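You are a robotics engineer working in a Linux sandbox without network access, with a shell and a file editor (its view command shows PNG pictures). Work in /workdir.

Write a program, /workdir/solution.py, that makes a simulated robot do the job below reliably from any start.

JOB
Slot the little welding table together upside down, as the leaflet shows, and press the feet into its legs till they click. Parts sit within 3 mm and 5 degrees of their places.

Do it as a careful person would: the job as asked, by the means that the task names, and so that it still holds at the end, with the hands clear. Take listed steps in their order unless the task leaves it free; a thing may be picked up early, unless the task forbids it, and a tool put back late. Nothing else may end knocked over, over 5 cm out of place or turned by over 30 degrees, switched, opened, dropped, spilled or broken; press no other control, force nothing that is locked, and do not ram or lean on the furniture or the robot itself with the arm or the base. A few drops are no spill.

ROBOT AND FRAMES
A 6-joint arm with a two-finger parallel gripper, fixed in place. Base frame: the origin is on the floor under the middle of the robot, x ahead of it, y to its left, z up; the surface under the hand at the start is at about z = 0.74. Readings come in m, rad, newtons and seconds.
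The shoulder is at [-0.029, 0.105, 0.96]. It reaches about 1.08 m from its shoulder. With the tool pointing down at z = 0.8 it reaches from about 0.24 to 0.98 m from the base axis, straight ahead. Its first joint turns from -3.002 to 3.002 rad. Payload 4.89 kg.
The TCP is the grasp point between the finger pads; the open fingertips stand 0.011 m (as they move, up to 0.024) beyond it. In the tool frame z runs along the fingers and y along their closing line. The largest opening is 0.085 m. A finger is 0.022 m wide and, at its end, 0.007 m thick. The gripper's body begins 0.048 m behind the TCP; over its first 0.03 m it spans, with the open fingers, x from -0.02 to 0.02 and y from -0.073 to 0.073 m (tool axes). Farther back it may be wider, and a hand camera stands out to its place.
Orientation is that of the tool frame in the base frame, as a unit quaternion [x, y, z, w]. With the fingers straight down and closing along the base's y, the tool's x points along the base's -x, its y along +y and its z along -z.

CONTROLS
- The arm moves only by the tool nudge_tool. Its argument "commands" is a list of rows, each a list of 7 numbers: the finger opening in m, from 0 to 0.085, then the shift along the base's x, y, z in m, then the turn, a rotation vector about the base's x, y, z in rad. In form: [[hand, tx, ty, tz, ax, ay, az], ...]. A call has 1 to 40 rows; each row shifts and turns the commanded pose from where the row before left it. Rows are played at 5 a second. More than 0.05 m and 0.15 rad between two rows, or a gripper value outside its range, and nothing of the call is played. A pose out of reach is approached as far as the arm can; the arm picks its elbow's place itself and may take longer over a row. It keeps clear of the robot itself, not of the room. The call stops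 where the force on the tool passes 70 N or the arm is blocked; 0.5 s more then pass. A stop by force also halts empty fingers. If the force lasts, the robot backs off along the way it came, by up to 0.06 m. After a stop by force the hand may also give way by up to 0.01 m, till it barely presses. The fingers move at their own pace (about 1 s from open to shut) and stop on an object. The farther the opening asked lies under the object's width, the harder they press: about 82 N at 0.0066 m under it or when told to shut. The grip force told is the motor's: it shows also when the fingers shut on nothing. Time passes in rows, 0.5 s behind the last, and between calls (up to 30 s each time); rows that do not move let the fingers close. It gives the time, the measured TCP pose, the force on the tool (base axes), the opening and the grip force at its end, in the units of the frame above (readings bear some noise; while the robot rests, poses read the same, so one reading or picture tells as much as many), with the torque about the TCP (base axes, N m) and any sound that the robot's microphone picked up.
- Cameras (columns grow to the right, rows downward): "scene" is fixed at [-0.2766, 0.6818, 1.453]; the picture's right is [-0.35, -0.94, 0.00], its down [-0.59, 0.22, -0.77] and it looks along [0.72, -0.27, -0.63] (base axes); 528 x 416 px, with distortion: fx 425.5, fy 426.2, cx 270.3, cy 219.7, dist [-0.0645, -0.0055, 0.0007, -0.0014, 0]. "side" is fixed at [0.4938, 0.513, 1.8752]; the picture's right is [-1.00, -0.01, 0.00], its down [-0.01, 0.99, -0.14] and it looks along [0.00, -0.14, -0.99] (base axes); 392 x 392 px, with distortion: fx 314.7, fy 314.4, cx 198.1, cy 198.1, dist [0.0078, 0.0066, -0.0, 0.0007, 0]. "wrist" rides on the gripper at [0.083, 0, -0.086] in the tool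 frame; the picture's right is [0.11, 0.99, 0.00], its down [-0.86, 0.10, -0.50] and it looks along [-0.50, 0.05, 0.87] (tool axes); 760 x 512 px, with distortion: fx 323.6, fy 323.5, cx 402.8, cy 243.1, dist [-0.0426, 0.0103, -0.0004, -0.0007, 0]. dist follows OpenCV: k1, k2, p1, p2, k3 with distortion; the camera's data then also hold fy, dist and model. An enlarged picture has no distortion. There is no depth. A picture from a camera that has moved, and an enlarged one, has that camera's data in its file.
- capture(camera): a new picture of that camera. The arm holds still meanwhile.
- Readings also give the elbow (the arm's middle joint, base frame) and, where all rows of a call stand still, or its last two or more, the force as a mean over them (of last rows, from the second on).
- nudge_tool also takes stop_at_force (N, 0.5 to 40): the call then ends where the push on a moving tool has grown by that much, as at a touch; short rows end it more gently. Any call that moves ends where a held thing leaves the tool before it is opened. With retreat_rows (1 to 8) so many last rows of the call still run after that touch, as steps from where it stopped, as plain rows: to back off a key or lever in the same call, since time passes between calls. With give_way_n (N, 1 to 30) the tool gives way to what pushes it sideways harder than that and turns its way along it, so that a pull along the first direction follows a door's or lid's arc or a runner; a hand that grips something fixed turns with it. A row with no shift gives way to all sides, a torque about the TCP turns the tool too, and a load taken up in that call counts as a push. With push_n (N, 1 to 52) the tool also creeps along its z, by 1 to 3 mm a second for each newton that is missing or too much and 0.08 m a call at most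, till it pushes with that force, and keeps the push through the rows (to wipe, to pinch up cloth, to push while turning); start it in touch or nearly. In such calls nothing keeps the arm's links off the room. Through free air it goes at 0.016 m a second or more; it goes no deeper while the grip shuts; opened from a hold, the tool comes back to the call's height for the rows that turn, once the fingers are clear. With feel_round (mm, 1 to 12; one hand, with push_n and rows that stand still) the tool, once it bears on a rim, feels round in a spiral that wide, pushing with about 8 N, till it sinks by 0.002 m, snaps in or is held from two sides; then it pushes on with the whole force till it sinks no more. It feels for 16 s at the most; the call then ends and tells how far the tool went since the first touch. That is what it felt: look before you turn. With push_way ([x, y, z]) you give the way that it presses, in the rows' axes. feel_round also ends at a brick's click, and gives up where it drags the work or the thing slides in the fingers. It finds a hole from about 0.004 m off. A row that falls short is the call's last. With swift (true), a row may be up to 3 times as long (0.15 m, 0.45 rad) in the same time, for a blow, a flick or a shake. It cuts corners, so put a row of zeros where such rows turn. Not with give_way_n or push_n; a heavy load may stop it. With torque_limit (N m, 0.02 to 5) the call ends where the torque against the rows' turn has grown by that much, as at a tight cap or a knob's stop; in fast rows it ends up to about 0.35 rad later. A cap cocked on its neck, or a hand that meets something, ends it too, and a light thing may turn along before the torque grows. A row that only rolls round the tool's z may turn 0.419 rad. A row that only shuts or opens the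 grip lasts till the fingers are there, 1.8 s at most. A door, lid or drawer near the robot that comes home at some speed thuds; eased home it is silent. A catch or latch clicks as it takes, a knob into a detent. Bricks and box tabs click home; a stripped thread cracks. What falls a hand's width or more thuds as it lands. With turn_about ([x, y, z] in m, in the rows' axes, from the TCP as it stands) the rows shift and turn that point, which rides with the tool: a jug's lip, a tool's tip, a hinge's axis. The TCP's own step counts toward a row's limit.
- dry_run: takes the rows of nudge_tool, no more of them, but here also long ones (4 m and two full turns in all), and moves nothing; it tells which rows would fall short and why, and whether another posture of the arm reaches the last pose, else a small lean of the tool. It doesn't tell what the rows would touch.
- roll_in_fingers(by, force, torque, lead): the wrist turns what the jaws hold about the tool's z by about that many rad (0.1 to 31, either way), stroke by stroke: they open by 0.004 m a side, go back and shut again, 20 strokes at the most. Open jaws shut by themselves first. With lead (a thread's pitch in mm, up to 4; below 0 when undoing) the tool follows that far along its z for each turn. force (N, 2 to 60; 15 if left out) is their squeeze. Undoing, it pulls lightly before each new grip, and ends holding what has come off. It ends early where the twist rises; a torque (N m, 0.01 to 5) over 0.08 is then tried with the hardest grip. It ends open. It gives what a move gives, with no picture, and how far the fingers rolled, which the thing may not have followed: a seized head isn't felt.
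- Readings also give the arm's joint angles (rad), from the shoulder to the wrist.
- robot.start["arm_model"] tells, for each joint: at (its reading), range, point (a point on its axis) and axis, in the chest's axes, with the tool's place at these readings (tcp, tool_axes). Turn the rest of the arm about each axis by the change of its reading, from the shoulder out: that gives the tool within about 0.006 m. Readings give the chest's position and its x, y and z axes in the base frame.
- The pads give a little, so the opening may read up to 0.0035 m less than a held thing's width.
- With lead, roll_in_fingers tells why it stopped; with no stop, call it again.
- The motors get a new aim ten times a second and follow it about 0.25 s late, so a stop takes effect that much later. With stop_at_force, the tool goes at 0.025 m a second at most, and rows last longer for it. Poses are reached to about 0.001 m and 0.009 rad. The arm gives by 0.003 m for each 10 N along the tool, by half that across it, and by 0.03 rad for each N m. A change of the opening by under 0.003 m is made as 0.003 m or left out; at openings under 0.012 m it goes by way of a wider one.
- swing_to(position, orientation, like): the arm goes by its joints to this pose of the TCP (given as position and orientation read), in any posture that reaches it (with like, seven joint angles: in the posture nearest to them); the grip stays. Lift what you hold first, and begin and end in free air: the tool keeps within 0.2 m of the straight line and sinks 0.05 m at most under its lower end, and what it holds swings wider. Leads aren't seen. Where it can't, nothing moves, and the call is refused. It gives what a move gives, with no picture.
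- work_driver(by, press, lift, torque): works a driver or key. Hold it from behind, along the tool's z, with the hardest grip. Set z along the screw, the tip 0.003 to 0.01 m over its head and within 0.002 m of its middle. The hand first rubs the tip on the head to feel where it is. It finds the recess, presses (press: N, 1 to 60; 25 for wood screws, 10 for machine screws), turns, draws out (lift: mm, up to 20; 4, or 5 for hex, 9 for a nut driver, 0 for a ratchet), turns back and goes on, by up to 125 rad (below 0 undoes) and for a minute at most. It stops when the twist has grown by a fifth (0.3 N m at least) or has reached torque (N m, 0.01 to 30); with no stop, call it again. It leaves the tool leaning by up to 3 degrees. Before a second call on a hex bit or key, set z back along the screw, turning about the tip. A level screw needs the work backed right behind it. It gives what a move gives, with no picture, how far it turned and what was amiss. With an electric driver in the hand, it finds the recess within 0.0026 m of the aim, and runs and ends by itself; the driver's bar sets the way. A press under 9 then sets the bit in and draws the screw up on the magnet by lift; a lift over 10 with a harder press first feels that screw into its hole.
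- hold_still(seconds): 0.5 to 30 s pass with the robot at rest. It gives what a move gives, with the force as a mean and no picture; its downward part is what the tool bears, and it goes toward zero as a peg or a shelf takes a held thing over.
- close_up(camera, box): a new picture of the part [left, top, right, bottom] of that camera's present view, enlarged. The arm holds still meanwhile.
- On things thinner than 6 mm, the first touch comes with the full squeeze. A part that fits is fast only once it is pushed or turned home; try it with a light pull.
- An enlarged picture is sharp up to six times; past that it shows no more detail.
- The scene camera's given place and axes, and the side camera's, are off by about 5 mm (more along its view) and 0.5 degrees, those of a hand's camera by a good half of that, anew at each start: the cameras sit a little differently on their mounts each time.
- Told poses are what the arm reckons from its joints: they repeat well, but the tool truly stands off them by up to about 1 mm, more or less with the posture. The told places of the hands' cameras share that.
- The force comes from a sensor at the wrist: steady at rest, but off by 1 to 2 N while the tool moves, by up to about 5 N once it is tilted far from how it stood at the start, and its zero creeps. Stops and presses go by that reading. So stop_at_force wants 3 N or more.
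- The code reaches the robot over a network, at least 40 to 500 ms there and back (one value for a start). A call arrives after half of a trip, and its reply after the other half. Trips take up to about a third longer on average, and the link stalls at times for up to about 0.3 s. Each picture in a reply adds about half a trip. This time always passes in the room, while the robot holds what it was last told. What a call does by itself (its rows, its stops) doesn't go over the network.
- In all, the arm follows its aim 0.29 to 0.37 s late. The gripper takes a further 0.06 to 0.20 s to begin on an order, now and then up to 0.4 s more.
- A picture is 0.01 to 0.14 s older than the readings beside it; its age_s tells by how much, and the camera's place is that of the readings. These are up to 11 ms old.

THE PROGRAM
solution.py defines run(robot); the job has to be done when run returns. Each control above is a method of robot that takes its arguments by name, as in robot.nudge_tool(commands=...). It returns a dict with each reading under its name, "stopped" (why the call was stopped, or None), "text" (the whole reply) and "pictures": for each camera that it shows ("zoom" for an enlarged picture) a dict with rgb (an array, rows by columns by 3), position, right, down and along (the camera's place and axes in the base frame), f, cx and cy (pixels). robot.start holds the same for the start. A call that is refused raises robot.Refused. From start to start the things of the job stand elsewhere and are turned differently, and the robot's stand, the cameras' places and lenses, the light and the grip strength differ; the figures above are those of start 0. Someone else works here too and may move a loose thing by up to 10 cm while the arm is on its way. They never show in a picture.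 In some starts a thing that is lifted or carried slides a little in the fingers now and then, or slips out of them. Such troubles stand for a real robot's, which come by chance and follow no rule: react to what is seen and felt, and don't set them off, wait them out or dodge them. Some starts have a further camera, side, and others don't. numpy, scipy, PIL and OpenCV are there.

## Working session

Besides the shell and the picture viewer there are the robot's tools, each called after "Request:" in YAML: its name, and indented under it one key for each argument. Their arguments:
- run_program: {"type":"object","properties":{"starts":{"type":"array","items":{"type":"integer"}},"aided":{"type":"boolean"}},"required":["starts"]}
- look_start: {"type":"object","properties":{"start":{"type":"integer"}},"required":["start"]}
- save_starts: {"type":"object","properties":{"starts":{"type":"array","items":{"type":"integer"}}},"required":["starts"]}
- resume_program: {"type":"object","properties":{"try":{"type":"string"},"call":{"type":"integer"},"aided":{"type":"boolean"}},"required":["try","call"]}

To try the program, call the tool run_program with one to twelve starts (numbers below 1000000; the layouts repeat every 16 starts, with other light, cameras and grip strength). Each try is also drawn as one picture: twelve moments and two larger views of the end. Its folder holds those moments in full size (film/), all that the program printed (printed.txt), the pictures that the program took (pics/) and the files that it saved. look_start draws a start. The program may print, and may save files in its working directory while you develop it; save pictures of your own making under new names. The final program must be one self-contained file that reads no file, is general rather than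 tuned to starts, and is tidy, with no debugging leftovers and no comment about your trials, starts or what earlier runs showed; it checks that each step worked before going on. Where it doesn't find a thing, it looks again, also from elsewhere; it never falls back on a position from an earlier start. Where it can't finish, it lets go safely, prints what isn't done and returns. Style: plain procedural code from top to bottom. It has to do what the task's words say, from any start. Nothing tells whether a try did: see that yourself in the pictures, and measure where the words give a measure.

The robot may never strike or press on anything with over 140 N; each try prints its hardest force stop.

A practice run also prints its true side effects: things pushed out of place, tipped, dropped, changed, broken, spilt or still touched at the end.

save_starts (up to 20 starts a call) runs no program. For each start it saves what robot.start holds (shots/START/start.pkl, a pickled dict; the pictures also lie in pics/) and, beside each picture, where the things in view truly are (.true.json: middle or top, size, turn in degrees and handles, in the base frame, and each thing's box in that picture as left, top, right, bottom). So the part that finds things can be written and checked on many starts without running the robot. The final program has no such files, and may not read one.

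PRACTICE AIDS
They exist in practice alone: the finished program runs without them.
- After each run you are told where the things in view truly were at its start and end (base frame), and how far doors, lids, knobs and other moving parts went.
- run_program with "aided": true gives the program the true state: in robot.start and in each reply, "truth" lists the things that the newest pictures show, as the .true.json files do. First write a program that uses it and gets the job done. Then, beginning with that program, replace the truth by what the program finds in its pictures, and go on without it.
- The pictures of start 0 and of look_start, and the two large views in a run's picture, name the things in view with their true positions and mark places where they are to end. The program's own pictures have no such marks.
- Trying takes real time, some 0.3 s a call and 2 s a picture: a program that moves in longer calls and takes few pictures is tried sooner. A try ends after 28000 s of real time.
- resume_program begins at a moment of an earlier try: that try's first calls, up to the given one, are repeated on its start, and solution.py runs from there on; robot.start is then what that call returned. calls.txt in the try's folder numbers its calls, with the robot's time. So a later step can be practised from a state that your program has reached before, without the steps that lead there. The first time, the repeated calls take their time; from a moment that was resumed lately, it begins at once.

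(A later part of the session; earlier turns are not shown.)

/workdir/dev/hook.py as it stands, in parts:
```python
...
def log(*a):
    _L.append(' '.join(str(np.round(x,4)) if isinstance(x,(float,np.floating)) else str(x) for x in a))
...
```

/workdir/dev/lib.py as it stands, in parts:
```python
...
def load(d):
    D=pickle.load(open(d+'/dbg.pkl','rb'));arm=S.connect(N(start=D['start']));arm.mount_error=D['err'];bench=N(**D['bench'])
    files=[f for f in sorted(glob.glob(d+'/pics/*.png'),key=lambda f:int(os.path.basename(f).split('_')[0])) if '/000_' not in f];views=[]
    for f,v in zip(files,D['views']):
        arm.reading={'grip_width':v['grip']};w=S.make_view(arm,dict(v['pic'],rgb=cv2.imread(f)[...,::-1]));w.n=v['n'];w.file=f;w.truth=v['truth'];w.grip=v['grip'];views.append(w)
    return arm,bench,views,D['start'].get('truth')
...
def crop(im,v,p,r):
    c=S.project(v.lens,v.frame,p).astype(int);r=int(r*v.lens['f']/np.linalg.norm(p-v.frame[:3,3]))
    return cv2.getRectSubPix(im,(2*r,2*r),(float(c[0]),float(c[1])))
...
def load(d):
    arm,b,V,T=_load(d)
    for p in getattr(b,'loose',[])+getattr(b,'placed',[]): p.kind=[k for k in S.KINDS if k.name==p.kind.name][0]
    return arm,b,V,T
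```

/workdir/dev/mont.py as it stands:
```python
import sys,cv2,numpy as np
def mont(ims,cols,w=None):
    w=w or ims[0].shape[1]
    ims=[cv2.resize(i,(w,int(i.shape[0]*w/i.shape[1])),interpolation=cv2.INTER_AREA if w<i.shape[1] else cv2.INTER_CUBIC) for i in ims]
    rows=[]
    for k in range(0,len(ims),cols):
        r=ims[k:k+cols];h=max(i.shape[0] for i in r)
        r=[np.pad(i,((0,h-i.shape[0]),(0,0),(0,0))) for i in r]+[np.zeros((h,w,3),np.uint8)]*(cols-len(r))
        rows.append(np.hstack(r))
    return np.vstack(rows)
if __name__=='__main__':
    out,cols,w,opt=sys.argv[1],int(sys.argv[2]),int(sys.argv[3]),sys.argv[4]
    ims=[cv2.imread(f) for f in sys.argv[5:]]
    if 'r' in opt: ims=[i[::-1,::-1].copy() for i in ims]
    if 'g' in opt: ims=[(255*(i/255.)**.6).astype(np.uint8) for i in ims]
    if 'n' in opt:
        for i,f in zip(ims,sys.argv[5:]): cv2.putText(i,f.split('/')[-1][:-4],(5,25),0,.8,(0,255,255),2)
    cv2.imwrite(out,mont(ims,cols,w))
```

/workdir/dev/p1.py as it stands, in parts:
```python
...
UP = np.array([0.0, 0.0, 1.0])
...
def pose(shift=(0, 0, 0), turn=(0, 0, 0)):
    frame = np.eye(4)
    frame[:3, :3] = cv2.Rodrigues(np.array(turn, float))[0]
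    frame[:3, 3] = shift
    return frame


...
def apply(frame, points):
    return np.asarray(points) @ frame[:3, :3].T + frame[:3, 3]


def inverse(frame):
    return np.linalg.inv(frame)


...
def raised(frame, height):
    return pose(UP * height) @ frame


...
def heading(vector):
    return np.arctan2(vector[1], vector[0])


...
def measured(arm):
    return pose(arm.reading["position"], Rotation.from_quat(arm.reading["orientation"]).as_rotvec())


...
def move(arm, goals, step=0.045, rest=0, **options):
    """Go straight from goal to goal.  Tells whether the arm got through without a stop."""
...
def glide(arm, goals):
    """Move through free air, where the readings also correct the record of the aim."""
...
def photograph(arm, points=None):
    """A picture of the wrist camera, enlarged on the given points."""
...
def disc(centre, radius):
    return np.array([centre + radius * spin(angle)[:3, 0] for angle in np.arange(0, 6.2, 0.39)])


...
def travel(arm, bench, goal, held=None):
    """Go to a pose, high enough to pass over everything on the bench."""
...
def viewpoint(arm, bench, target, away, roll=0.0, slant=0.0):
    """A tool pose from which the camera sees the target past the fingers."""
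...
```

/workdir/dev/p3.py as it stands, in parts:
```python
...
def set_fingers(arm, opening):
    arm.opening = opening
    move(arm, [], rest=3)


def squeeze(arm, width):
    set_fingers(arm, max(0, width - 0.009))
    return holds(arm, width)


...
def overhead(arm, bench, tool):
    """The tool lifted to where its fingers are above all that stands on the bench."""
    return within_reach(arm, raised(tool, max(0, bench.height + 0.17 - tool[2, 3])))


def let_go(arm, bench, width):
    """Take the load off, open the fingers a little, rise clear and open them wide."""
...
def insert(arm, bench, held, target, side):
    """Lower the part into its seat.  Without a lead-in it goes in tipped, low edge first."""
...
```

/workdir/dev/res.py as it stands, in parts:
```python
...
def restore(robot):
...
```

Request:
run_program:
  starts: [4,5,6,7,8,9,10,11,12,13,14,15]
  aided: true

```text
start 4: the program ran to its end; ended at 882 s after 398 calls; force stops 0; side effects: none; picture: runs/011_start4/film.png
truly, at the start (base frame, m): long rib middle [0.196, 0.73, 0.774], turned -47.0 degrees; cross rib middle [0.596, 0.391, 0.777], turned -47.0 degrees; table leg middle [0.223, 0.927, 0.803], turned -57.0 degrees; long rib middle [0.225, 0.757, 0.774], turned -47.0 degrees; cross rib middle [0.623, 0.362, 0.777], turned -47.0 degrees; table leg middle [0.473, 0.929, 0.803], turned -49.0 degrees; long rib middle [0.254, 0.784, 0.774], turned -47.0 degrees; cross rib middle [0.65, 0.334, 0.777], turned -47.0 degrees; table leg middle [0.335, 0.82, 0.803], turned -51.0 degrees; long rib middle [0.282, 0.811, 0.774], turned -47.0 degrees; cross rib middle [0.677, 0.305, 0.777], turned -47.0 degrees; table leg middle [0.53, 0.745, 0.803], turned -32.0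 degrees; rubber foot middle [0.824, 0.341, 0.76], turned -166.0 degrees; rubber foot middle [0.615, 0.455, 0.76], turned 96.0 degrees; rubber foot middle [0.667, 0.602, 0.76], turned -115.0 degrees; rubber foot middle [0.46, 0.381, 0.76], turned -51.0 degrees
truly, at the end (base frame, m): long rib middle [0.397, 0.559, 0.769], turned -99.0 degrees; cross rib middle [0.453, 0.626, 0.773], turned -99.0 degrees; table leg middle [0.369, 0.473, 0.811], turned -9.0 degrees; long rib middle [0.368, 0.564, 0.769], turned -99.0 degrees; cross rib middle [0.458, 0.655, 0.773], turned -99.0 degrees; table leg middle [0.487, 0.453, 0.811], turned -9.0 degrees; long rib middle [0.486, 0.545, 0.769], turned -99.0 degrees; cross rib middle [0.43, 0.478, 0.773], turned -99.0 degrees; table leg middle [0.516, 0.632, 0.811], turned -9.0 degrees; long rib middle [0.516, 0.54, 0.769], turned -99.0 degrees; cross rib middle [0.425, 0.449, 0.773], turned -99.0 degrees; table leg middle [0.397, 0.651, 0.811], turned -9.0 degrees; rubber foot middle [0.397, 0.651, 0.868], turned -102.0 degrees; rubber foot middle [0.615, 0.455, 0.76], turned 96.0 degrees; rubber foot middle [0.516, 0.632, 0.868], turned -66.0 degrees; rubber foot middle [0.369, 0.473, 0.868], turned -6.0 degrees
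rt
    raise Trouble("no part")
<run_path>.Trouble: no part

start 5: the program ran to its end; ended at 561 s after 229 calls; force stops 0; side effects: none; picture: runs/011_start5/film.png
truly, at the start (base frame, m): long rib middle [0.071, 0.681, 0.76], turned -40.0 degrees; cross rib middle [0.509, 0.394, 0.763], turned -40.0 degrees; table leg middle [0.169, 0.957, 0.79], turned -55.0 degrees; long rib middle [0.097, 0.712, 0.76], turned -40.0 degrees; cross rib middle [0.54, 0.368, 0.763], turned -40.0 degrees; table leg middle [0.239, 0.867, 0.79], turned -65.0 degrees; long rib middle [0.123, 0.742, 0.76], turned -40.0 degrees; cross rib middle [0.571, 0.342, 0.763], turned -40.0 degrees; table leg middle [0.371, 0.771, 0.79], turned -44.0 degrees; long rib middle [0.149, 0.773, 0.76], turned -40.0 degrees; cross rib middle [0.602, 0.317, 0.763], turned -40.0 degrees; table leg middle [0.318, 0.753, 0.79], turned -39.0 degrees; rubber foot middle [0.634, 0.582, 0.746], turned -156.0 degrees; rubber foot middle [0.598, 0.198, 0.746], turned -37.0 degrees; rubber foot middle [0.776, 0.358, 0.746], turned 147.0 degrees; rubber foot middle [0.603, 0.487, 0.746], turned -82.0 degrees
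truly, at the end (base frame, m): long rib middle [0.382, 0.584, 0.755], turned -176.0 degrees; cross rib middle [0.462, 0.544, 0.758], turned 4.0 degrees; table leg middle [0.169, 0.957, 0.79], turned -55.0 degrees; long rib middle [0.38, 0.614, 0.755], turned -176.0 degrees; cross rib middle [0.492, 0.546, 0.758], turned 4.0 degrees; table leg middle [0.239, 0.867, 0.79], turned -65.0 degrees; long rib middle [0.389, 0.491, 0.755], turned -176.0 degrees; cross rib middle [0.309, 0.532, 0.758], turned 5.0 degrees; table leg middle [0.371, 0.771, 0.79], turned -44.0 degrees; long rib middle [0.392, 0.461, 0.755], turned -176.0 degrees; cross rib middle [0.279, 0.53, 0.758], turned 4.0 degrees; table leg middle [0.318, 0.753, 0.79], turned -39.0 degrees; rubber foot middle [0.634, 0.582, 0.746], turned -156.0 degrees; rubber foot middle [0.598, 0.198, 0.746], turned -37.0 degrees; rubber foot middle [0.776, 0.358, 0.746], turned 147.0 degrees; rubber foot middle [0.603, 0.487, 0.746], turned -82.0 degrees
DROP cross rib call 218 [0.28 0.53 0.82] 0.082 0.0
[]
ed
    raise Trouble("dropped")
<run_path>.Trouble: dropped

start 6: the program ran to its end; ended at 834 s after 405 calls; force stops 0; side effects: none; picture: runs/011_start6/film.png
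truly, at the start (base frame, m): long rib middle [0.226, 0.58, 0.763], turned -49.0 degrees; cross rib middle [0.613, 0.23, 0.767], turned -49.0 degrees; table leg middle [0.451, 0.824, 0.794], turned -67.0 degrees; long rib middle [0.257, 0.607, 0.763], turned -49.0 degrees; cross rib middle [0.641, 0.199, 0.767], turned -49.0 degrees; table leg middle [0.439, 0.727, 0.794], turned -44.0 degrees; long rib middle [0.288, 0.634, 0.763], turned -49.0 degrees; cross rib middle [0.668, 0.168, 0.767], turned -49.0 degrees; table leg middle [0.384, 0.66, 0.794], turned -73.0 degrees; long rib middle [0.32, 0.661, 0.763], turned -49.0 degrees; cross rib middle [0.686, 0.129, 0.767], turned -48.0 degrees; table leg middle [0.446, 0.625, 0.794], turned -32.0 degrees; rubber foot middle [0.77, 0.269, 0.748], turned -151.0 degrees; rubber foot middle [0.832, 0.019, 0.748], turned 121.0 degrees; rubber foot middle [0.44, 0.243, 0.748], turned 28.0 degrees; rubber foot middle [0.877, 0.402, 0.748], turned 24.0 degrees
truly, at the end (base frame, m): long rib middle [0.453, 0.399, 0.758], turned 123.0 degrees; cross rib middle [0.45, 0.491, 0.761], turned -57.0 degrees; table leg middle [0.597, 0.38, 0.802], turned -58.0 degrees; long rib middle [0.426, 0.382, 0.758], turned 123.0 degrees; cross rib middle [0.433, 0.517, 0.761], turned -57.0 degrees; table leg middle [0.389, 0.47, 0.802], turned -57.0 degrees; long rib middle [0.532, 0.451, 0.758], turned 123.0 degrees; cross rib middle [0.535, 0.358, 0.761], turned -57.0 degrees; table leg middle [0.495, 0.538, 0.802], turned -57.0 degrees; long rib middle [0.559, 0.468, 0.758], turned 123.0 degrees; cross rib middle [0.552, 0.332, 0.761], turned -57.0 degrees; table leg middle [0.491, 0.312, 0.802], turned -57.0 degrees; rubber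 foot middle [0.491, 0.312, 0.862], turned -134.0 degrees; rubber foot middle [0.389, 0.47, 0.862], turned 161.0 degrees; rubber foot middle [0.495, 0.538, 0.862], turned 46.0 degrees; rubber foot middle [0.597, 0.38, 0.862], turned -41.0 degrees

start 7: the program ran to its end; ended at 482 s after 206 calls; force stops 0; side effects: none; picture: runs/011_start7/film.png
truly, at the start (base frame, m): long rib middle [0.241, 0.714, 0.774], turned -49.0 degrees; cross rib middle [0.629, 0.357, 0.777], turned -49.0 degrees; table leg middle [0.314, 0.957, 0.801], turned -89.0 degrees; long rib middle [0.269, 0.739, 0.774], turned -49.0 degrees; cross rib middle [0.654, 0.329, 0.777], turned -49.0 degrees; table leg middle [0.447, 0.848, 0.801], turned -35.0 degrees; long rib middle [0.297, 0.763, 0.774], turned -49.0 degrees; cross rib middle [0.678, 0.301, 0.777], turned -49.0 degrees; table leg middle [0.501, 0.805, 0.801], turned -89.0 degrees; long rib middle [0.325, 0.788, 0.774], turned -49.0 degrees; cross rib middle [0.703, 0.273, 0.777], turned -49.0 degrees; table leg middle [0.384, 0.635, 0.801], turned -64.0 degrees; rubber foot middle [0.726, 0.509, 0.761], turned 89.0 degrees; rubber foot middle [0.467, 0.333, 0.761], turned -66.0 degrees; rubber foot middle [0.628, 0.14, 0.761], turned -37.0 degrees; rubber foot middle [0.844, 0.268, 0.761], turned 150.0 degrees
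truly, at the end (base frame, m): long rib middle [0.536, 0.56, 0.769], turned 157.0 degrees; cross rib middle [0.488, 0.627, 0.783], turned -23.0 degrees; table leg middle [0.314, 0.957, 0.801], turned -89.0 degrees; long rib middle [0.525, 0.534, 0.769], turned 157.0 degrees; cross rib middle [0.654, 0.329, 0.777], turned -49.0 degrees; table leg middle [0.447, 0.848, 0.801], turned -35.0 degrees; long rib middle [0.57, 0.639, 0.769], turned 157.0 degrees; cross rib middle [0.678, 0.301, 0.777], turned -49.0 degrees; table leg middle [0.501, 0.805, 0.801], turned -89.0 degrees; long rib middle [0.581, 0.664, 0.769], turned 157.0 degrees; cross rib middle [0.703, 0.273, 0.777], turned -49.0 degrees; table leg middle [0.384, 0.635, 0.801], turned -64.0 degrees; rubber foot middle [0.726, 0.509, 0.761], turned 89.0 degrees; rubber foot middle [0.467, 0.333, 0.761], turned -66.0 degrees; rubber foot middle [0.628, 0.14, 0.761], turned -37.0 degrees; rubber foot middle [0.844, 0.268, 0.761], turned 150.0 degrees
DROP cross rib call 195 [0.49 0.63 0.83] 0.078 0.0035
[([0.488, 0.627, 0.783], 31, [0.77, 0.797])]
ed
    raise Trouble("dropped")
<run_path>.Trouble: dropped

start 8: the program ran to its end; ended at 408 s after 191 calls; force stops 0; side effects: none; picture: runs/011_start8/film.png
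truly, at the start (base frame, m): long rib middle [0.262, 0.612, 0.771], turned -46.0 degrees; cross rib middle [0.663, 0.275, 0.775], turned -46.0 degrees; table leg middle [0.48, 0.833, 0.8], turned -38.0 degrees; long rib middle [0.29, 0.639, 0.771], turned -46.0 degrees; cross rib middle [0.69, 0.247, 0.775], turned -46.0 degrees; table leg middle [0.394, 0.774, 0.8], turned -70.0 degrees; long rib middle [0.319, 0.666, 0.771], turned -46.0 degrees; cross rib middle [0.717, 0.218, 0.775], turned -46.0 degrees; table leg middle [0.483, 0.627, 0.8], turned -48.0 degrees; long rib middle [0.347, 0.694, 0.771], turned -46.0 degrees; cross rib middle [0.745, 0.19, 0.775], turned -46.0 degrees; table leg middle [0.612, 0.625, 0.8], turned -93.0 degrees; rubber foot middle [0.503, 0.723, 0.758], turned 157.0 degrees; rubber foot middle [0.512, 0.274, 0.758], turned -154.0 degrees; rubber foot middle [0.773, 0.486, 0.758], turned 153.0 degrees; rubber foot middle [0.744, 0.416, 0.758], turned -2.0 degrees
truly, at the end (base frame, m): long rib middle [0.544, 0.39, 0.766], turned 173.0 degrees; cross rib middle [0.475, 0.444, 0.77], turned -7.0 degrees; table leg middle [0.48, 0.833, 0.8], turned -38.0 degrees; long rib middle [0.541, 0.361, 0.766], turned 173.0 degrees; cross rib middle [0.691, 0.247, 0.775], turned -46.0 degrees; table leg middle [0.394, 0.774, 0.8], turned -70.0 degrees; long rib middle [0.555, 0.48, 0.766], turned 173.0 degrees; cross rib middle [0.717, 0.218, 0.775], turned -46.0 degrees; table leg middle [0.483, 0.627, 0.8], turned -48.0 degrees; long rib middle [0.559, 0.509, 0.766], turned 173.0 degrees; cross rib middle [0.745, 0.19, 0.775], turned -46.0 degrees; table leg middle [0.612, 0.625, 0.8], turned -93.0 degrees; rubber foot middle [0.503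, 0.723, 0.758], turned 157.0 degrees; rubber foot middle [0.512, 0.274, 0.758], turned -154.0 degrees; rubber foot middle [0.773, 0.486, 0.758], turned 153.0 degrees; rubber foot middle [0.744, 0.416, 0.758], turned -2.0 degrees
DROP cross rib call 180 [0.69 0.25 0.84] 0.092 0.0
[]
ed
    raise Trouble("dropped")
<run_path>.Trouble: dropped

start 9: the program ran to its end; ended at 392 s after 163 calls; force stops 0; side effects: none; picture: runs/011_start9/film.png
truly, at the start (base frame, m): long rib middle [0.288, 0.676, 0.759], turned -44.0 degrees; cross rib middle [0.703, 0.35, 0.762], turned -44.0 degrees; table leg middle [0.398, 0.872, 0.786], turned -68.0 degrees; long rib middle [0.314, 0.702, 0.759], turned -44.0 degrees; cross rib middle [0.722, 0.316, 0.762], turned -45.0 degrees; table leg middle [0.409, 0.811, 0.786], turned -48.0 degrees; long rib middle [0.34, 0.729, 0.759], turned -44.0 degrees; cross rib middle [0.756, 0.298, 0.762], turned -44.0 degrees; table leg middle [0.426, 0.759, 0.786], turned -38.0 degrees; long rib middle [0.366, 0.755, 0.759], turned -44.0 degrees; cross rib middle [0.782, 0.272, 0.762], turned -44.0 degrees; table leg middle [0.452, 0.649, 0.786], turned -80.0 degrees; rubber foot middle [0.817, 0.525, 0.746], turned 32.0 degrees; rubber foot middle [0.446, 0.481, 0.746], turned 29.0 degrees; rubber foot middle [0.757, 0.508, 0.746], turned -88.0 degrees; rubber foot middle [0.926, 0.457, 0.746], turned -81.0 degrees
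truly, at the end (base frame, m): long rib middle [0.539, 0.498, 0.754], turned -56.0 degrees; cross rib middle [0.703, 0.35, 0.762], turned -44.0 degrees; table leg middle [0.398, 0.872, 0.786], turned -68.0 degrees; long rib middle [0.516, 0.483, 0.754], turned -56.0 degrees; cross rib middle [0.722, 0.316, 0.762], turned -45.0 degrees; table leg middle [0.409, 0.811, 0.786], turned -48.0 degrees; long rib middle [0.61, 0.545, 0.754], turned -56.0 degrees; cross rib middle [0.756, 0.298, 0.762], turned -44.0 degrees; table leg middle [0.426, 0.759, 0.786], turned -38.0 degrees; long rib middle [0.633, 0.56, 0.754], turned -56.0 degrees; cross rib middle [0.782, 0.272, 0.762], turned -44.0 degrees; table leg middle [0.452, 0.649, 0.786], turned -80.0 degrees; rubber foot middle [0.817, 0.525, 0.746], turned 32.0 degrees; rubber foot middle [0.446, 0.481, 0.746], turned 29.0 degrees; rubber foot middle [0.757, 0.508, 0.746], turned -88.0 degrees; rubber foot middle [0.926, 0.457, 0.746], turned -81.0 degrees
DROP long rib call 152 [0.6  0.61 0.79] 0.055 0.0036
[]
ed
    raise Trouble("dropped")
<run_path>.Trouble: dropped

start 10: the program ran to its end; ended at 759 s after 389 calls; force stops 0; side effects: none; picture: runs/011_start10/film.png
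truly, at the start (base frame, m): long rib middle [0.341, 0.67, 0.763], turned -42.0 degrees; cross rib middle [0.765, 0.368, 0.767], turned -42.0 degrees; table leg middle [0.346, 0.885, 0.794], turned -49.0 degrees; long rib middle [0.369, 0.701, 0.763], turned -42.0 degrees; cross rib middle [0.796, 0.339, 0.767], turned -42.0 degrees; table leg middle [0.457, 0.804, 0.794], turned -24.0 degrees; long rib middle [0.398, 0.732, 0.763], turned -42.0 degrees; cross rib middle [0.827, 0.311, 0.767], turned -42.0 degrees; table leg middle [0.489, 0.761, 0.794], turned -26.0 degrees; long rib middle [0.426, 0.763, 0.763], turned -42.0 degrees; cross rib middle [0.858, 0.282, 0.767], turned -42.0 degrees; table leg middle [0.533, 0.75, 0.794], turned -31.0 degrees; rubber foot middle [1.024, 0.359, 0.748], turned -129.0 degrees; rubber foot middle [0.917, 0.404, 0.748], turned 127.0 degrees; rubber foot middle [0.619, 0.394, 0.748], turned 117.0 degrees; rubber foot middle [0.933, 0.235, 0.748], turned -166.0 degrees
truly, at the end (base frame, m): long rib middle [0.62, 0.528, 0.758], turned 129.0 degrees; cross rib middle [0.608, 0.621, 0.762], turned -51.0 degrees; table leg middle [0.768, 0.524, 0.803], turned -51.0 degrees; long rib middle [0.596, 0.508, 0.758], turned 129.0 degrees; cross rib middle [0.588, 0.645, 0.762], turned -51.0 degrees; table leg middle [0.668, 0.444, 0.803], turned -51.0 degrees; long rib middle [0.696, 0.589, 0.758], turned 129.0 degrees; cross rib middle [0.708, 0.496, 0.762], turned -51.0 degrees; table leg middle [0.549, 0.593, 0.803], turned 39.0 degrees; long rib middle [0.72, 0.609, 0.758], turned 129.0 degrees; cross rib middle [0.728, 0.471, 0.762], turned -51.0 degrees; table leg middle [0.649, 0.673, 0.803], turned -51.0 degrees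; rubber foot middle [0.768, 0.524, 0.863], turned -103.0 degrees; rubber foot middle [0.668, 0.444, 0.863], turned 152.0 degrees; rubber foot middle [0.649, 0.673, 0.863], turned 159.0 degrees; rubber foot middle [0.549, 0.593, 0.863], turned -141.0 degrees

start 11: the program ran to its end; ended at 263 s after 102 calls; force stops 0; side effects: none; picture: runs/011_start11/film.png
truly, at the start (base frame, m): long rib middle [0.316, 0.593, 0.759], turned -55.0 degrees; cross rib middle [0.66, 0.199, 0.762], turned -55.0 degrees; table leg middle [0.407, 0.791, 0.788], turned -36.0 degrees; long rib middle [0.349, 0.616, 0.759], turned -55.0 degrees; cross rib middle [0.683, 0.166, 0.762], turned -55.0 degrees; table leg middle [0.444, 0.686, 0.788], turned -65.0 degrees; long rib middle [0.382, 0.639, 0.759], turned -55.0 degrees; cross rib middle [0.706, 0.133, 0.762], turned -55.0 degrees; table leg middle [0.571, 0.699, 0.788], turned -81.0 degrees; long rib middle [0.415, 0.661, 0.759], turned -55.0 degrees; cross rib middle [0.729, 0.1, 0.762], turned -55.0 degrees; table leg middle [0.629, 0.59, 0.788], turned -35.0 degrees; rubber foot middle [0.754, 0.377, 0.745], turned -127.0 degrees; rubber foot middle [0.802, 0.24, 0.745], turned -160.0 degrees; rubber foot middle [0.983, 0.244, 0.745], turned -164.0 degrees; rubber foot middle [0.571, 0.038, 0.745], turned 172.0 degrees
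truly, at the end (base frame, m): long rib middle [0.518, 0.394, 0.754], turned -110.0 degrees; cross rib middle [0.66, 0.199, 0.762], turned -55.0 degrees; table leg middle [0.407, 0.791, 0.788], turned -36.0 degrees; long rib middle [0.349, 0.616, 0.759], turned -55.0 degrees; cross rib middle [0.683, 0.166, 0.762], turned -55.0 degrees; table leg middle [0.444, 0.686, 0.788], turned -65.0 degrees; long rib middle [0.382, 0.639, 0.759], turned -55.0 degrees; cross rib middle [0.706, 0.133, 0.762], turned -55.0 degrees; table leg middle [0.571, 0.699, 0.788], turned -81.0 degrees; long rib middle [0.415, 0.661, 0.759], turned -55.0 degrees; cross rib middle [0.729, 0.1, 0.762], turned -55.0 degrees; table leg middle [0.629, 0.59, 0.788], turned -35.0 degrees; rubber foot middle [0.754, 0.377, 0.745], turned -127.0 degrees; rubber foot middle [0.802, 0.24, 0.745], turned -160.0 degrees; rubber foot middle [0.983, 0.244, 0.745], turned -164.0 degrees; rubber foot middle [0.571, 0.038, 0.745], turned 172.0 degrees
DROP long rib call 91 [0.35 0.62 0.83] 0.092 0.0
[]
ed
    raise Trouble("dropped")
<run_path>.Trouble: dropped

start 12: the program ran to its end; ended at 323 s after 129 calls; force stops 0; side effects: none; picture: runs/011_start12/film.png
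truly, at the start (base frame, m): long rib middle [0.192, 0.631, 0.763], turned -45.0 degrees; cross rib middle [0.605, 0.304, 0.767], turned -45.0 degrees; table leg middle [0.209, 0.856, 0.791], turned -41.0 degrees; long rib middle [0.219, 0.658, 0.763], turned -45.0 degrees; cross rib middle [0.631, 0.277, 0.767], turned -45.0 degrees; table leg middle [0.366, 0.842, 0.791], turned -64.0 degrees; long rib middle [0.246, 0.685, 0.763], turned -45.0 degrees; cross rib middle [0.658, 0.251, 0.767], turned -45.0 degrees; table leg middle [0.357, 0.715, 0.791], turned -2.0 degrees; long rib middle [0.272, 0.712, 0.763], turned -45.0 degrees; cross rib middle [0.685, 0.224, 0.767], turned -45.0 degrees; table leg middle [0.427, 0.674, 0.791], turned 9.0 degrees; rubber foot middle [0.413, 0.312, 0.75], turned -163.0 degrees; rubber foot middle [0.719, 0.421, 0.75], turned -169.0 degrees; rubber foot middle [0.642, 0.406, 0.75], turned 151.0 degrees; rubber foot middle [0.543, 0.289, 0.75], turned -156.0 degrees
truly, at the end (base frame, m): long rib middle [0.485, 0.496, 0.758], turned 128.0 degrees; cross rib middle [0.605, 0.304, 0.767], turned -45.0 degrees; table leg middle [0.209, 0.856, 0.791], turned -41.0 degrees; long rib middle [0.463, 0.478, 0.758], turned 128.0 degrees; cross rib middle [0.631, 0.277, 0.767], turned -45.0 degrees; table leg middle [0.366, 0.842, 0.791], turned -64.0 degrees; long rib middle [0.554, 0.549, 0.758], turned 128.0 degrees; cross rib middle [0.658, 0.251, 0.767], turned -45.0 degrees; table leg middle [0.357, 0.715, 0.791], turned -2.0 degrees; long rib middle [0.262, 0.7, 0.762], turned -45.0 degrees; cross rib middle [0.685, 0.224, 0.767], turned -45.0 degrees; table leg middle [0.427, 0.674, 0.791], turned 9.0 degrees; rubber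 foot middle [0.413, 0.312, 0.75], turned -163.0 degrees; rubber foot middle [0.719, 0.421, 0.75], turned -169.0 degrees; rubber foot middle [0.642, 0.406, 0.75], turned 151.0 degrees; rubber foot middle [0.543, 0.289, 0.75], turned -156.0 degrees
DROP long rib call 118 [0.3  0.71 0.93] 0.186 0.0
[([0.262, 0.7, 0.762], 90, [0.76, 0.764])]
ed
    raise Trouble("dropped")
<run_path>.Trouble: dropped

start 13: the program ran to its end; ended at 1005 s after 512 calls; force stops 0; side effects: none; picture: runs/011_start13/film.png
truly, at the start (base frame, m): long rib middle [0.183, 0.64, 0.77], turned -44.0 degrees; cross rib middle [0.597, 0.322, 0.774], turned -44.0 degrees; table leg middle [0.409, 0.785, 0.801], turned -26.0 degrees; long rib middle [0.212, 0.669, 0.77], turned -44.0 degrees; cross rib middle [0.626, 0.293, 0.774], turned -44.0 degrees; table leg middle [0.242, 0.81, 0.801], turned -91.0 degrees; long rib middle [0.241, 0.699, 0.77], turned -44.0 degrees; cross rib middle [0.656, 0.264, 0.774], turned -44.0 degrees; table leg middle [0.34, 0.732, 0.801], turned -48.0 degrees; long rib middle [0.27, 0.728, 0.77], turned -44.0 degrees; cross rib middle [0.685, 0.235, 0.774], turned -44.0 degrees; table leg middle [0.387, 0.691, 0.801], turned -5.0 degrees; rubber foot middle [0.329, 0.393, 0.756], turned -133.0 degrees; rubber foot middle [0.575, 0.606, 0.756], turned 78.0 degrees; rubber foot middle [0.88, 0.284, 0.756], turned -64.0 degrees; rubber foot middle [0.434, 0.257, 0.756], turned -19.0 degrees
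truly, at the end (base frame, m): long rib middle [0.446, 0.459, 0.765], turned 142.0 degrees; cross rib middle [0.413, 0.544, 0.769], turned -38.0 degrees; table leg middle [0.363, 0.504, 0.809], turned -38.0 degrees; long rib middle [0.427, 0.434, 0.765], turned 142.0 degrees; cross rib middle [0.389, 0.563, 0.769], turned -38.0 degrees; table leg middle [0.44, 0.603, 0.809], turned -128.0 degrees; long rib middle [0.504, 0.534, 0.765], turned 142.0 degrees; cross rib middle [0.536, 0.448, 0.769], turned -38.0 degrees; table leg middle [0.587, 0.488, 0.809], turned -38.0 degrees; long rib middle [0.523, 0.558, 0.765], turned 142.0 degrees; cross rib middle [0.561, 0.429, 0.769], turned -38.0 degrees; table leg middle [0.511, 0.39, 0.809], turned 52.0 degrees; rubber foot middle [0.511, 0.39, 0.868], turned -124.0 degrees; rubber foot middle [0.363, 0.504, 0.868], turned 88.0 degrees; rubber foot middle [0.587, 0.488, 0.868], turned -32.0 degrees; rubber foot middle [0.44, 0.603, 0.868], turned 19.0 degrees

start 14: the program ran to its end; ended at 356 s after 163 calls; force stops 2, the hardest at 100 N; side effects: none; picture: runs/011_start14/film.png
truly, at the start (base frame, m): long rib middle [0.373, 0.548, 0.767], turned -57.0 degrees; cross rib middle [0.704, 0.14, 0.771], turned -57.0 degrees; table leg middle [0.42, 0.756, 0.796], turned -33.0 degrees; long rib middle [0.406, 0.569, 0.767], turned -57.0 degrees; cross rib middle [0.725, 0.107, 0.771], turned -57.0 degrees; table leg middle [0.594, 0.647, 0.796], turned -37.0 degrees; long rib middle [0.438, 0.59, 0.767], turned -57.0 degrees; cross rib middle [0.741, 0.071, 0.771], turned -57.0 degrees; table leg middle [0.527, 0.613, 0.796], turned -46.0 degrees; long rib middle [0.47, 0.61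, 0.767], turned -57.0 degrees; cross rib middle [0.768, 0.031, 0.771], turned -68.0 degrees; table leg middle [0.598, 0.593, 0.796], turned -79.0 degrees; rubber foot middle [0.75, 0.258, 0.754], turned -19.0 degrees; rubber foot middle [1.011, 0.164, 0.754], turned -133.0 degrees; rubber foot middle [0.688, -0.05, 0.754], turned -132.0 degrees; rubber foot middle [0.88, -0.034, 0.754], turned -11.0 degrees
truly, at the end (base frame, m): long rib middle [0.579, 0.312, 0.762], turned -97.0 degrees; cross rib middle [0.704, 0.14, 0.771], turned -57.0 degrees; table leg middle [0.42, 0.756, 0.796], turned -33.0 degrees; long rib middle [0.55, 0.315, 0.762], turned -97.0 degrees; cross rib middle [0.725, 0.107, 0.771], turned -57.0 degrees; table leg middle [0.594, 0.647, 0.796], turned -37.0 degrees; long rib middle [0.667, 0.302, 0.762], turned -97.0 degrees; cross rib middle [0.741, 0.071, 0.771], turned -57.0 degrees; table leg middle [0.527, 0.613, 0.796], turned -46.0 degrees; long rib middle [0.696, 0.299, 0.762], turned -97.0 degrees; cross rib middle [0.768, 0.031, 0.771], turned -68.0 degrees; table leg middle [0.598, 0.593, 0.796], turned -79.0 degrees; rubber foot middle [0.75, 0.258, 0.754], turned -19.0 degrees; rubber foot middle [1.011, 0.164, 0.754], turned -133.0 degrees; rubber foot middle [0.688, -0.05, 0.754], turned -132.0 degrees; rubber foot middle [0.88, -0.034, 0.754], turned -11.0 degrees
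DROP cross rib call 152 [0.77 0.04 0.83] 0.091 0.0
[]
ed
    raise Trouble("dropped")
<run_path>.Trouble: dropped

start 15: the program ran to its end; ended at 214 s after 82 calls; force stops 0; side effects: none; picture: runs/011_start15/film.png
truly, at the start (base frame, m): long rib middle [0.225, 0.659, 0.764], turned -46.0 degrees; cross rib middle [0.628, 0.328, 0.768], turned -46.0 degrees; table leg middle [0.227, 0.872, 0.795], turned -73.0 degrees; long rib middle [0.255, 0.688, 0.764], turned -46.0 degrees; cross rib middle [0.657, 0.298, 0.768], turned -46.0 degrees; table leg middle [0.325, 0.824, 0.795], turned -47.0 degrees; long rib middle [0.285, 0.716, 0.764], turned -46.0 degrees; cross rib middle [0.685, 0.268, 0.768], turned -46.0 degrees; table leg middle [0.388, 0.774, 0.795], turned -33.0 degrees; long rib middle [0.315, 0.745, 0.764], turned -46.0 degrees; cross rib middle [0.714, 0.238, 0.768], turned -46.0 degrees; table leg middle [0.444, 0.71, 0.795], turned -40.0 degrees; rubber foot middle [0.41, 0.431, 0.75], turned 166.0 degrees; rubber foot middle [0.475, 0.327, 0.75], turned -11.0 degrees; rubber foot middle [0.567, 0.349, 0.75], turned 7.0 degrees; rubber foot middle [0.743, 0.489, 0.75], turned -118.0 degrees
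truly, at the end (base frame, m): long rib middle [0.483, 0.49, 0.759], turned 134.0 degrees; cross rib middle [0.628, 0.328, 0.768], turned -46.0 degrees; table leg middle [0.227, 0.872, 0.795], turned -73.0 degrees; long rib middle [0.254, 0.687, 0.764], turned -46.0 degrees; cross rib middle [0.657, 0.298, 0.768], turned -46.0 degrees; table leg middle [0.325, 0.824, 0.795], turned -47.0 degrees; long rib middle [0.285, 0.716, 0.764], turned -46.0 degrees; cross rib middle [0.685, 0.268, 0.768], turned -46.0 degrees; table leg middle [0.388, 0.774, 0.795], turned -33.0 degrees; long rib middle [0.315, 0.745, 0.764], turned -46.0 degrees; cross rib middle [0.714, 0.238, 0.768], turned -46.0 degrees; table leg middle [0.444, 0.71, 0.795], turned -40.0 degrees; rubber foot middle [0.41, 0.431, 0.75], turned 166.0 degrees; rubber foot middle [0.475, 0.327, 0.75], turned -11.0 degrees; rubber foot middle [0.567, 0.349, 0.75], turned 7.0 degrees; rubber foot middle [0.743, 0.489, 0.75], turned -118.0 degrees
DROP long rib call 71 [0.25 0.69 0.83] 0.093 0.0
[]
ed
    raise Trouble("dropped")
<run_path>.Trouble: dropped
```

```bash
cd /workdir; python3 dev/sm.py 011
```

```text
011_start4 plans 18 grip 53.3 clicks [1, 1, 2] | #167 hand cro 1.00 x0.5 z-2.8 p-10 T[-1.4, 0.4, 4.1, 0.0] | #169 pushed cro -3.18 | #285 plan leg (1.13, -0.56, 6) | #368 plan foo [] | #378 plan foo [] | #388 plan foo []
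011_start5 plans 8 grip 30.6 clicks [] | #79 pushed lon -2.01 | #97 hand lon 1.07 x-0.6 z-2.8 p3 T[-0.3, 0.7, 0.5, 0.0] | #183 hand cro 0.93 x0.4 z-5.7 p6 T[-0.8, 1.0, 6.3, 0.0] | #185 pushed cro -6.11 | #203 hand cro 1.15 x-0.3 z5.0 p-17 T[-0.5, -0.6, -4.7, 0.0] | #205 pushed cro 4.24 | #208 hand cro 1.15 x-0.4 z4.9 p-19 T[0.1, -0.9, -9.7, 0.0] | #210 pushed cro 8.87 | #213 hand cro 1.15 x-0.3 z2.5 p-11 T[-0.4, -1.3, -11.9, 0.0] | #214 REGRIP [ 0.49 -0.08 12.79] | #218  0.0 26.8 stopped in row 4: the held thing left the tool; the commanded pos
011_start6 plans 16 grip 79.6 clicks [1, 1, 0, 2] | #117 hand lon 1.07 x-0.1 z-2.9 p9 T[0.6, 0.6, 0.9, 0.0]
011_start7 plans 5 grip 41.1 clicks [] | #177 pushed cro 3.24 | #182 pushed cro 3.53 | #186 REGRIP [0.47 0.46 3.76] | #192 hand cro 1.07 x-0.7 z0.7 p-1 T[0.1, 1.2, -3.8, 0.0] | #194 pushed cro 4.12
011_start8 plans 6 grip 80.1 clicks [] | #86 hand lon 1.15 x-0.1 z-3.4 p12 T[-0.5, 0.3, 0.6, 0.0] | #132 hand lon 1.00 x0.2 z4.6 p-3 T[-1.0, -0.2, -4.1, 0.0] | #137 pushed lon 4.65 | #140 hand lon 0.90 x-0.4 z-5.2 p-1 T[-0.7, -0.3, 0.6, 0.0] | #163 hand cro 0.93 x-0.2 z-3.2 p0 T[-0.3, -0.4, 3.8, 0.0] | #165 pushed cro -3.91 | #180  0.0 50.4 stopped in row 5: the held thing left the tool; the commanded pos
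011_start9 plans 4 grip 31.2 clicks [] | #113 plan lon (1.1, 0.0, -55) | #124 hand lon 0.35 x-0.0 z0.0 p0 T[-1.2, 0.4, 0.1, 0.0] | #125 REGRIP [0.55 0.34 6.87] | #131 hand lon 0.35 x-0.0 z0.0 p-0 T[-1.2, 0.4, -6.3, 0.0] | #136 pushed lon 6.97 | #139 hand lon 0.35 x0.0 z0.0 p-0 T[-1.2, 0.3, -6.8, 0.0] | #140 REGRIP [0.43 0.31 7.07] | #146 hand lon 0.35 x-0.0 z-0.0 p-0 T[-1.1, 0.7, -6.5, 0.0] | #151 pushed lon 7.22
011_start10 plans 16 grip 44.4 clicks [1, 20, 0, 19] | #116 hand lon 0.35 x0.0 z0.0 p0 T[0.0, -0.1, -0.2, 0.0] | #117 REGRIP [ 0.23 0.05 -0.02] | #123 hand lon 0.35 x-0.0 z0.0 p-0 T[-0.2, -0.3, -0.4, 0.0] | #124 reach | #149 pushed cro -2.32 | #189 pushed cro -2.77 | #209 pushed cro -2.19
011_start11 plans 2 grip 30.5 clicks [] | #71 hand lon 1.00 x-0.2 z-2.9 p-6 T[-0.5, -0.3, 2.8, 0.0] | #76 pushed lon -3.34 | #91  0.0 23.7 stopped in row 5: the held thing left the tool; the commanded pos
011_start12 plans 4 grip 60.1 clicks [] | #118  0.0 48.7 stopped in row 6: the held thing left the tool; the commanded pos
011_start13 plans 17 grip 33.7 clicks [34, 30, 26, 38] | #120 pushed lon -2.13 | #204 hand cro 1.01 x0.0 z-3.2 p4 T[-0.5, -0.8, 3.5, 0.0] | #206 pushed cro -3.74 | #226 pushed cro -2.42 | #246 pushed cro -2.98 | #438 hand foo 1.00 x-0.5 z-2.8 p-2 T[-0.5, -0.3, 0.4, 0.0]
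011_start14 plans 5 grip 65.0 clicks [] | #129 pushed lon -2.19 | #144  0.0041 63.9 stopped in row 5: the force on the tool passed its limit at 10 | #145  0.0036 64.1 stopped in row 3: the force on the tool passed its limit at 85 | #147 hand cro 1.00 x4.5 z-10.3 p17 T[-6.1, 0.3, -4.2, 1.0] | #148 REGRIP [ 129.97 -350.96 8.92] | #152  0.0 52.9 stopped in row 4: the held thing left the tool; the commanded pos
011_start15 plans 2 grip 82.2 clicks [] | #71  0.0 61.4 stopped in row 5: the held thing left the tool; the commanded pos
```

```bash
cd /workdir
cat > dev/lg.sh <<'E'
# log lines of calls A..B
awk -v a=$2 -v b=$3 '/^  #/{n=substr($1,2)+0} n>=a&&n<=b' /workdir/runs/$1/log.txt | tr -s ' ' | tr -d ',' | cut -c1-${4:-140}
E
sh dev/lg.sh 011_start14 136 145; sh dev/lg.sh 011_start15 69 71; grep -A6 '^PLAN' runs/011_start13/log.txt | grep -E '^PLAN|^look|NEW' | tail -10 | tr -s ' '; grep -E '^(foot|leg|cross|long)' runs/011_start13/log.txt | wc -l
python3 - <<'E'
import sys;sys.path.insert(0,'dev');from lib import *
arm,b,V,T=load('runs/011_start14');D={v.n:v for v in V}
ims=[bgr(D[138].lens['rgb'])]+[crop(bgr(v.lens['rgb']),v,np.array([.768,.031,.77]),.11) for v in V if v.n<40 and np.linalg.norm(v.frame[:2,3]-[.74,.08])<.2 and v.lens['f']>330][-1:]
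arm,b,V,T=load('runs/011_start4');ims.append(bgr(V[-1].lens['rgb']))
cv2.imwrite('/tmp/a.png',mont(ims,3,520))
E
```

```text
 #136 picture
PLAN cross rib [ 1.77 768.83 31.83 785.46 0. 0. ]
 #137 308.1 15 [0.7694 0.0317 0.9125] [0.5 0.3 0.2] [-0.05 0.07 0.01] 0.0847 0.1 
 #138 picture
look 1.0 [ 0.14 -0.04 0.48]
 #139 picture
 #140 311.3 3 [0.7694 0.0318 0.9125] [0.6 0.3 -0.1] [-0.04 0.08 0.01] 0.0151 0.1 
 #141 313.0 4 [0.7687 0.0319 0.8339] [0.0 0.2 -0.1] [-0.02 0.0 0.0] 0.0151 0.0 
 #142 316.6 14 [0.769 0.0321 0.7896] [0.3 -0.3 0.6] [0.04 0.02 0.01] 0.0151 0.1 
 #143 318.6 3 [0.7691 0.0321 0.7897] [0.3 -0.4 0.9] [0.02 -0.02 0.07] 0.0036 64.3 
 #144 320.4 5 [0.768 0.0318 0.7938] [-0.3 -0.5 10.9] [-0.04 0.03 -0.02] 0.0041 63.9 stopped in row 5: the force on the tool passed its limit
 #145 321.6 22 [0.7663 0.0311 0.8048] [-9.3 -2.0 21.3] [-0.18 0.39 0.01] 0.0036 64.1 stopped in row 3: the force on the tool passed its limi
 #69 183.4 14 [0.2546 0.6882 0.7872] [0.6 -0.2 0.1] [0.03 0.08 0.0] 0.0156 0.2 
 #70 185.8 3 [0.2546 0.6882 0.7872] [0.5 -0.4 0.1] [0.04 0.09 0.03] 0.0041 81.2 
 #71 187.6 5 [0.2548 0.688 0.8314] [0.5 -0.6 0.2] [0.1 0.08 -0.02] 0.0 61.4 stopped in row 5: the held thing left the tool; the commanded po
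PLAN foot [ 1.8 575.05 605.31 768.13 0. 0. ]
look 0.8065 [-0.17 -0. -0.18]
PLAN foot [ 1.8 880.71 283.8 769.47 0. 0. ]
look 0.9062 [-0.2 -0.17 -0.52]
PLAN foot [ 1.8 433.05 257.1 769.45 0. 0. ]
look 0.9259 [-0.72 1.12 -0.42]
PLAN foot [ 1.79 329.51 392.36 768.49 0. 0. ]
look 0.8519 [-0.3 -0.01 -0.69]
PLAN foot [ 1.69 956.94 224.7 769.54 -0.1 1.8 ]
look 0.9375 [-0.52 -0.14 -0.47]
16
```

View /tmp/a.png

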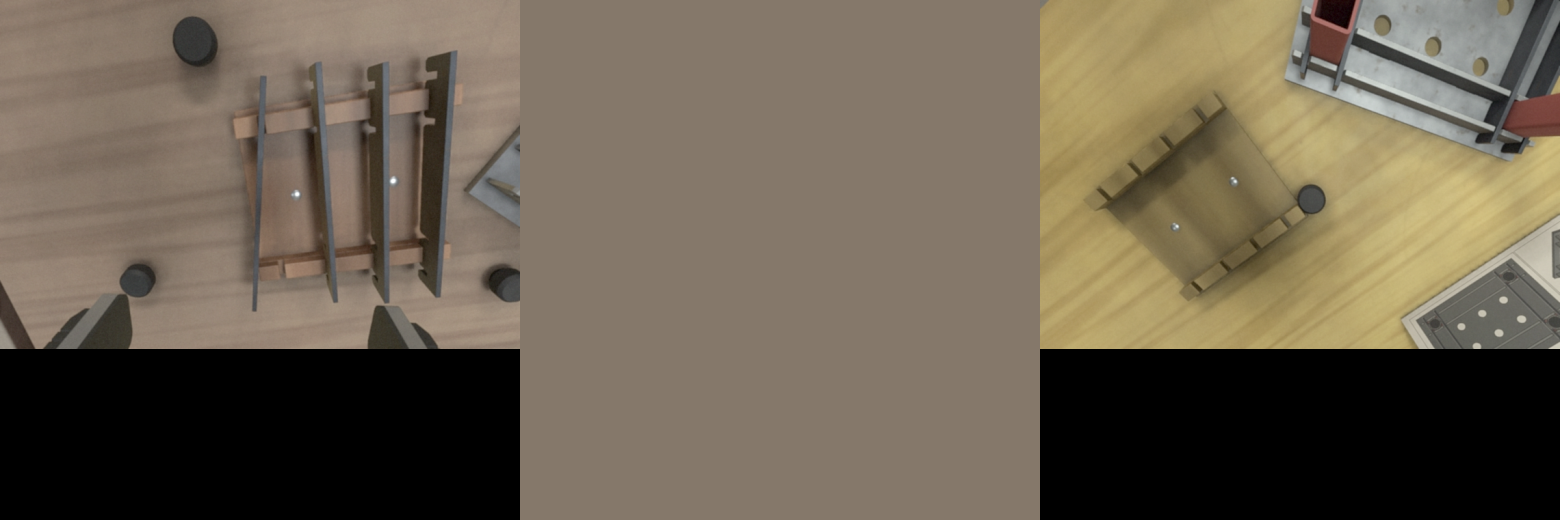

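```bash
cd /workdir && python3 - <<'E'
import json,glob
for s in(14,30,46):
    T=json.load(open(glob.glob(f'shots/{s}/pics/*scene.true.json')[0]));T=T if isinstance(T,list) else T.get('things')
    print(s,[(t['centre'],t['yaw']) for t in T if t['name']=='cross rib'][2:])
E
cat > dev/x2.py <<'E'
def run(robot):
    arm,bench=restore(robot)
    g=arm.aim.copy()
    F=pose(np.r_[g[:2,3],.7859],UP*heading(g[:3,0]))
    let_go(arm,bench,.004)
    for x,roll,slant in((.06,0,0),(-.06,0,0),(-.06,1.5,.6)):
        p=apply(F,(x,0,-.02));t=viewpoint(arm,bench,p,.25,roll,slant)
        travel(arm,bench,t);photograph(arm,disc(p,.04))
    travel(arm,bench,overhead(arm,bench,g));set_fingers(arm,.015);glide(arm,[raised(g,.04)]);move(arm,[g],step=.005);squeeze(arm,.004)
    def rep(n): print(n,(inverse(F)@measured(arm)@inverse(g)@F)[:3,3]*1000,np.array(arm.reading['ft_force'])@F[:3,:3],np.array(arm.reading['ft_torque'])@F[:3,:3])
    for n,d in(('x+',pose((.004,0,0))),('x-',pose((-.004,0,0))),('z',pose((0,0,.008))),('y+',pose((0,.003,0))),('y-',pose((0,-.003,0)))):
        move(arm,[F@d@inverse(F)@g],step=.002,rest=2);rep(n);move(arm,[g],step=.002)
E
python3 dev/res.py 011_start14 dev/x2.py
```

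```text
14 [([0.741, 0.071, 0.771], -57.0), ([0.768, 0.031, 0.771], -68.0)]
30 [([0.741, 0.072, 0.771], -58.0), ([0.768, 0.031, 0.771], -68.0)]
46 [([0.741, 0.072, 0.771], -58.0), ([0.768, 0.031, 0.771], -68.0)]
```

Request:
resume_program:
  try: "011_start14"
  call: 142
  aided: true

```text
start 14: the program ran to its end; ended at 367 s after 27 calls; force stops 0; side effects: ts cross3 is still touched; picture: runs/012_start14/film.png
truly, at the start (base frame, m): long rib middle [0.373, 0.548, 0.767], turned -57.0 degrees; cross rib middle [0.704, 0.14, 0.771], turned -57.0 degrees; table leg middle [0.42, 0.756, 0.796], turned -33.0 degrees; long rib middle [0.406, 0.569, 0.767], turned -57.0 degrees; cross rib middle [0.725, 0.107, 0.771], turned -57.0 degrees; table leg middle [0.594, 0.647, 0.796], turned -37.0 degrees; long rib middle [0.438, 0.59, 0.767], turned -57.0 degrees; cross rib middle [0.741, 0.071, 0.771], turned -57.0 degrees; table leg middle [0.527, 0.613, 0.796], turned -46.0 degrees; long rib middle [0.47, 0.61, 0.767], turned -57.0 degrees; cross rib middle [0.768, 0.031, 0.771], turned -68.0 degrees; table leg middle [0.598, 0.593, 0.796], turned -79.0 degrees; rubber foot middle [0.75, 0.258, 0.754], turned -19.0 degrees; rubber foot middle [1.011, 0.164, 0.754], turned -133.0 degrees; rubber foot middle [0.688, -0.05, 0.754], turned -132.0 degrees; rubber foot middle [0.88, -0.034, 0.754], turned -11.0 degrees
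truly, at the end (base frame, m): long rib middle [0.579, 0.312, 0.762], turned -97.0 degrees; cross rib middle [0.704, 0.14, 0.771], turned -57.0 degrees; table leg middle [0.42, 0.756, 0.796], turned -33.0 degrees; long rib middle [0.55, 0.315, 0.762], turned -97.0 degrees; cross rib middle [0.725, 0.107, 0.771], turned -57.0 degrees; table leg middle [0.594, 0.647, 0.796], turned -37.0 degrees; long rib middle [0.667, 0.302, 0.762], turned -97.0 degrees; cross rib middle [0.741, 0.071, 0.771], turned -57.0 degrees; table leg middle [0.527, 0.613, 0.796], turned -46.0 degrees; long rib middle [0.696, 0.299, 0.762], turned -97.0 degrees; cross rib middle [0.768, 0.031, 0.771], turned -68.0 degrees; table leg middle [0.598, 0.593, 0.796], turned -79.0 degrees; rubber foot middle [0.75, 0.258, 0.754], turned -19.0 degrees; rubber foot middle [1.011, 0.164, 0.754], turned -133.0 degrees; rubber foot middle [0.688, -0.05, 0.754], turned -132.0 degrees; rubber foot middle [0.88, -0.034, 0.754], turned -11.0 degrees
x+ [-0.25  0.22 -0.2 ] [-13.67  -0.22   0.3 ] [-0.1  -0.04  0.09]
x- [-0.42  0.29 -0.3 ] [14.67 -2.66  2.8 ] [-0.08  0.07  0.07]
z [-0.37  0.16 -0.1 ] [ -5.03   2.78 -16.5 ] [ 0.   -0.5   0.04]
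y+ [-0.3   0.33  0.1 ] [ 0.17 -8.15  0.6 ] [-0.15 -0.03  0.01]
y- [-0.29  0.14  0.  ] [-1.92  7.02  0.  ] [0.   0.   0.08]
```

```bash
cd /workdir && python3 dev/mont.py /tmp/a.png 3 520 g runs/012_start14/pics/*zoom.png
```

```text
(no output)
```

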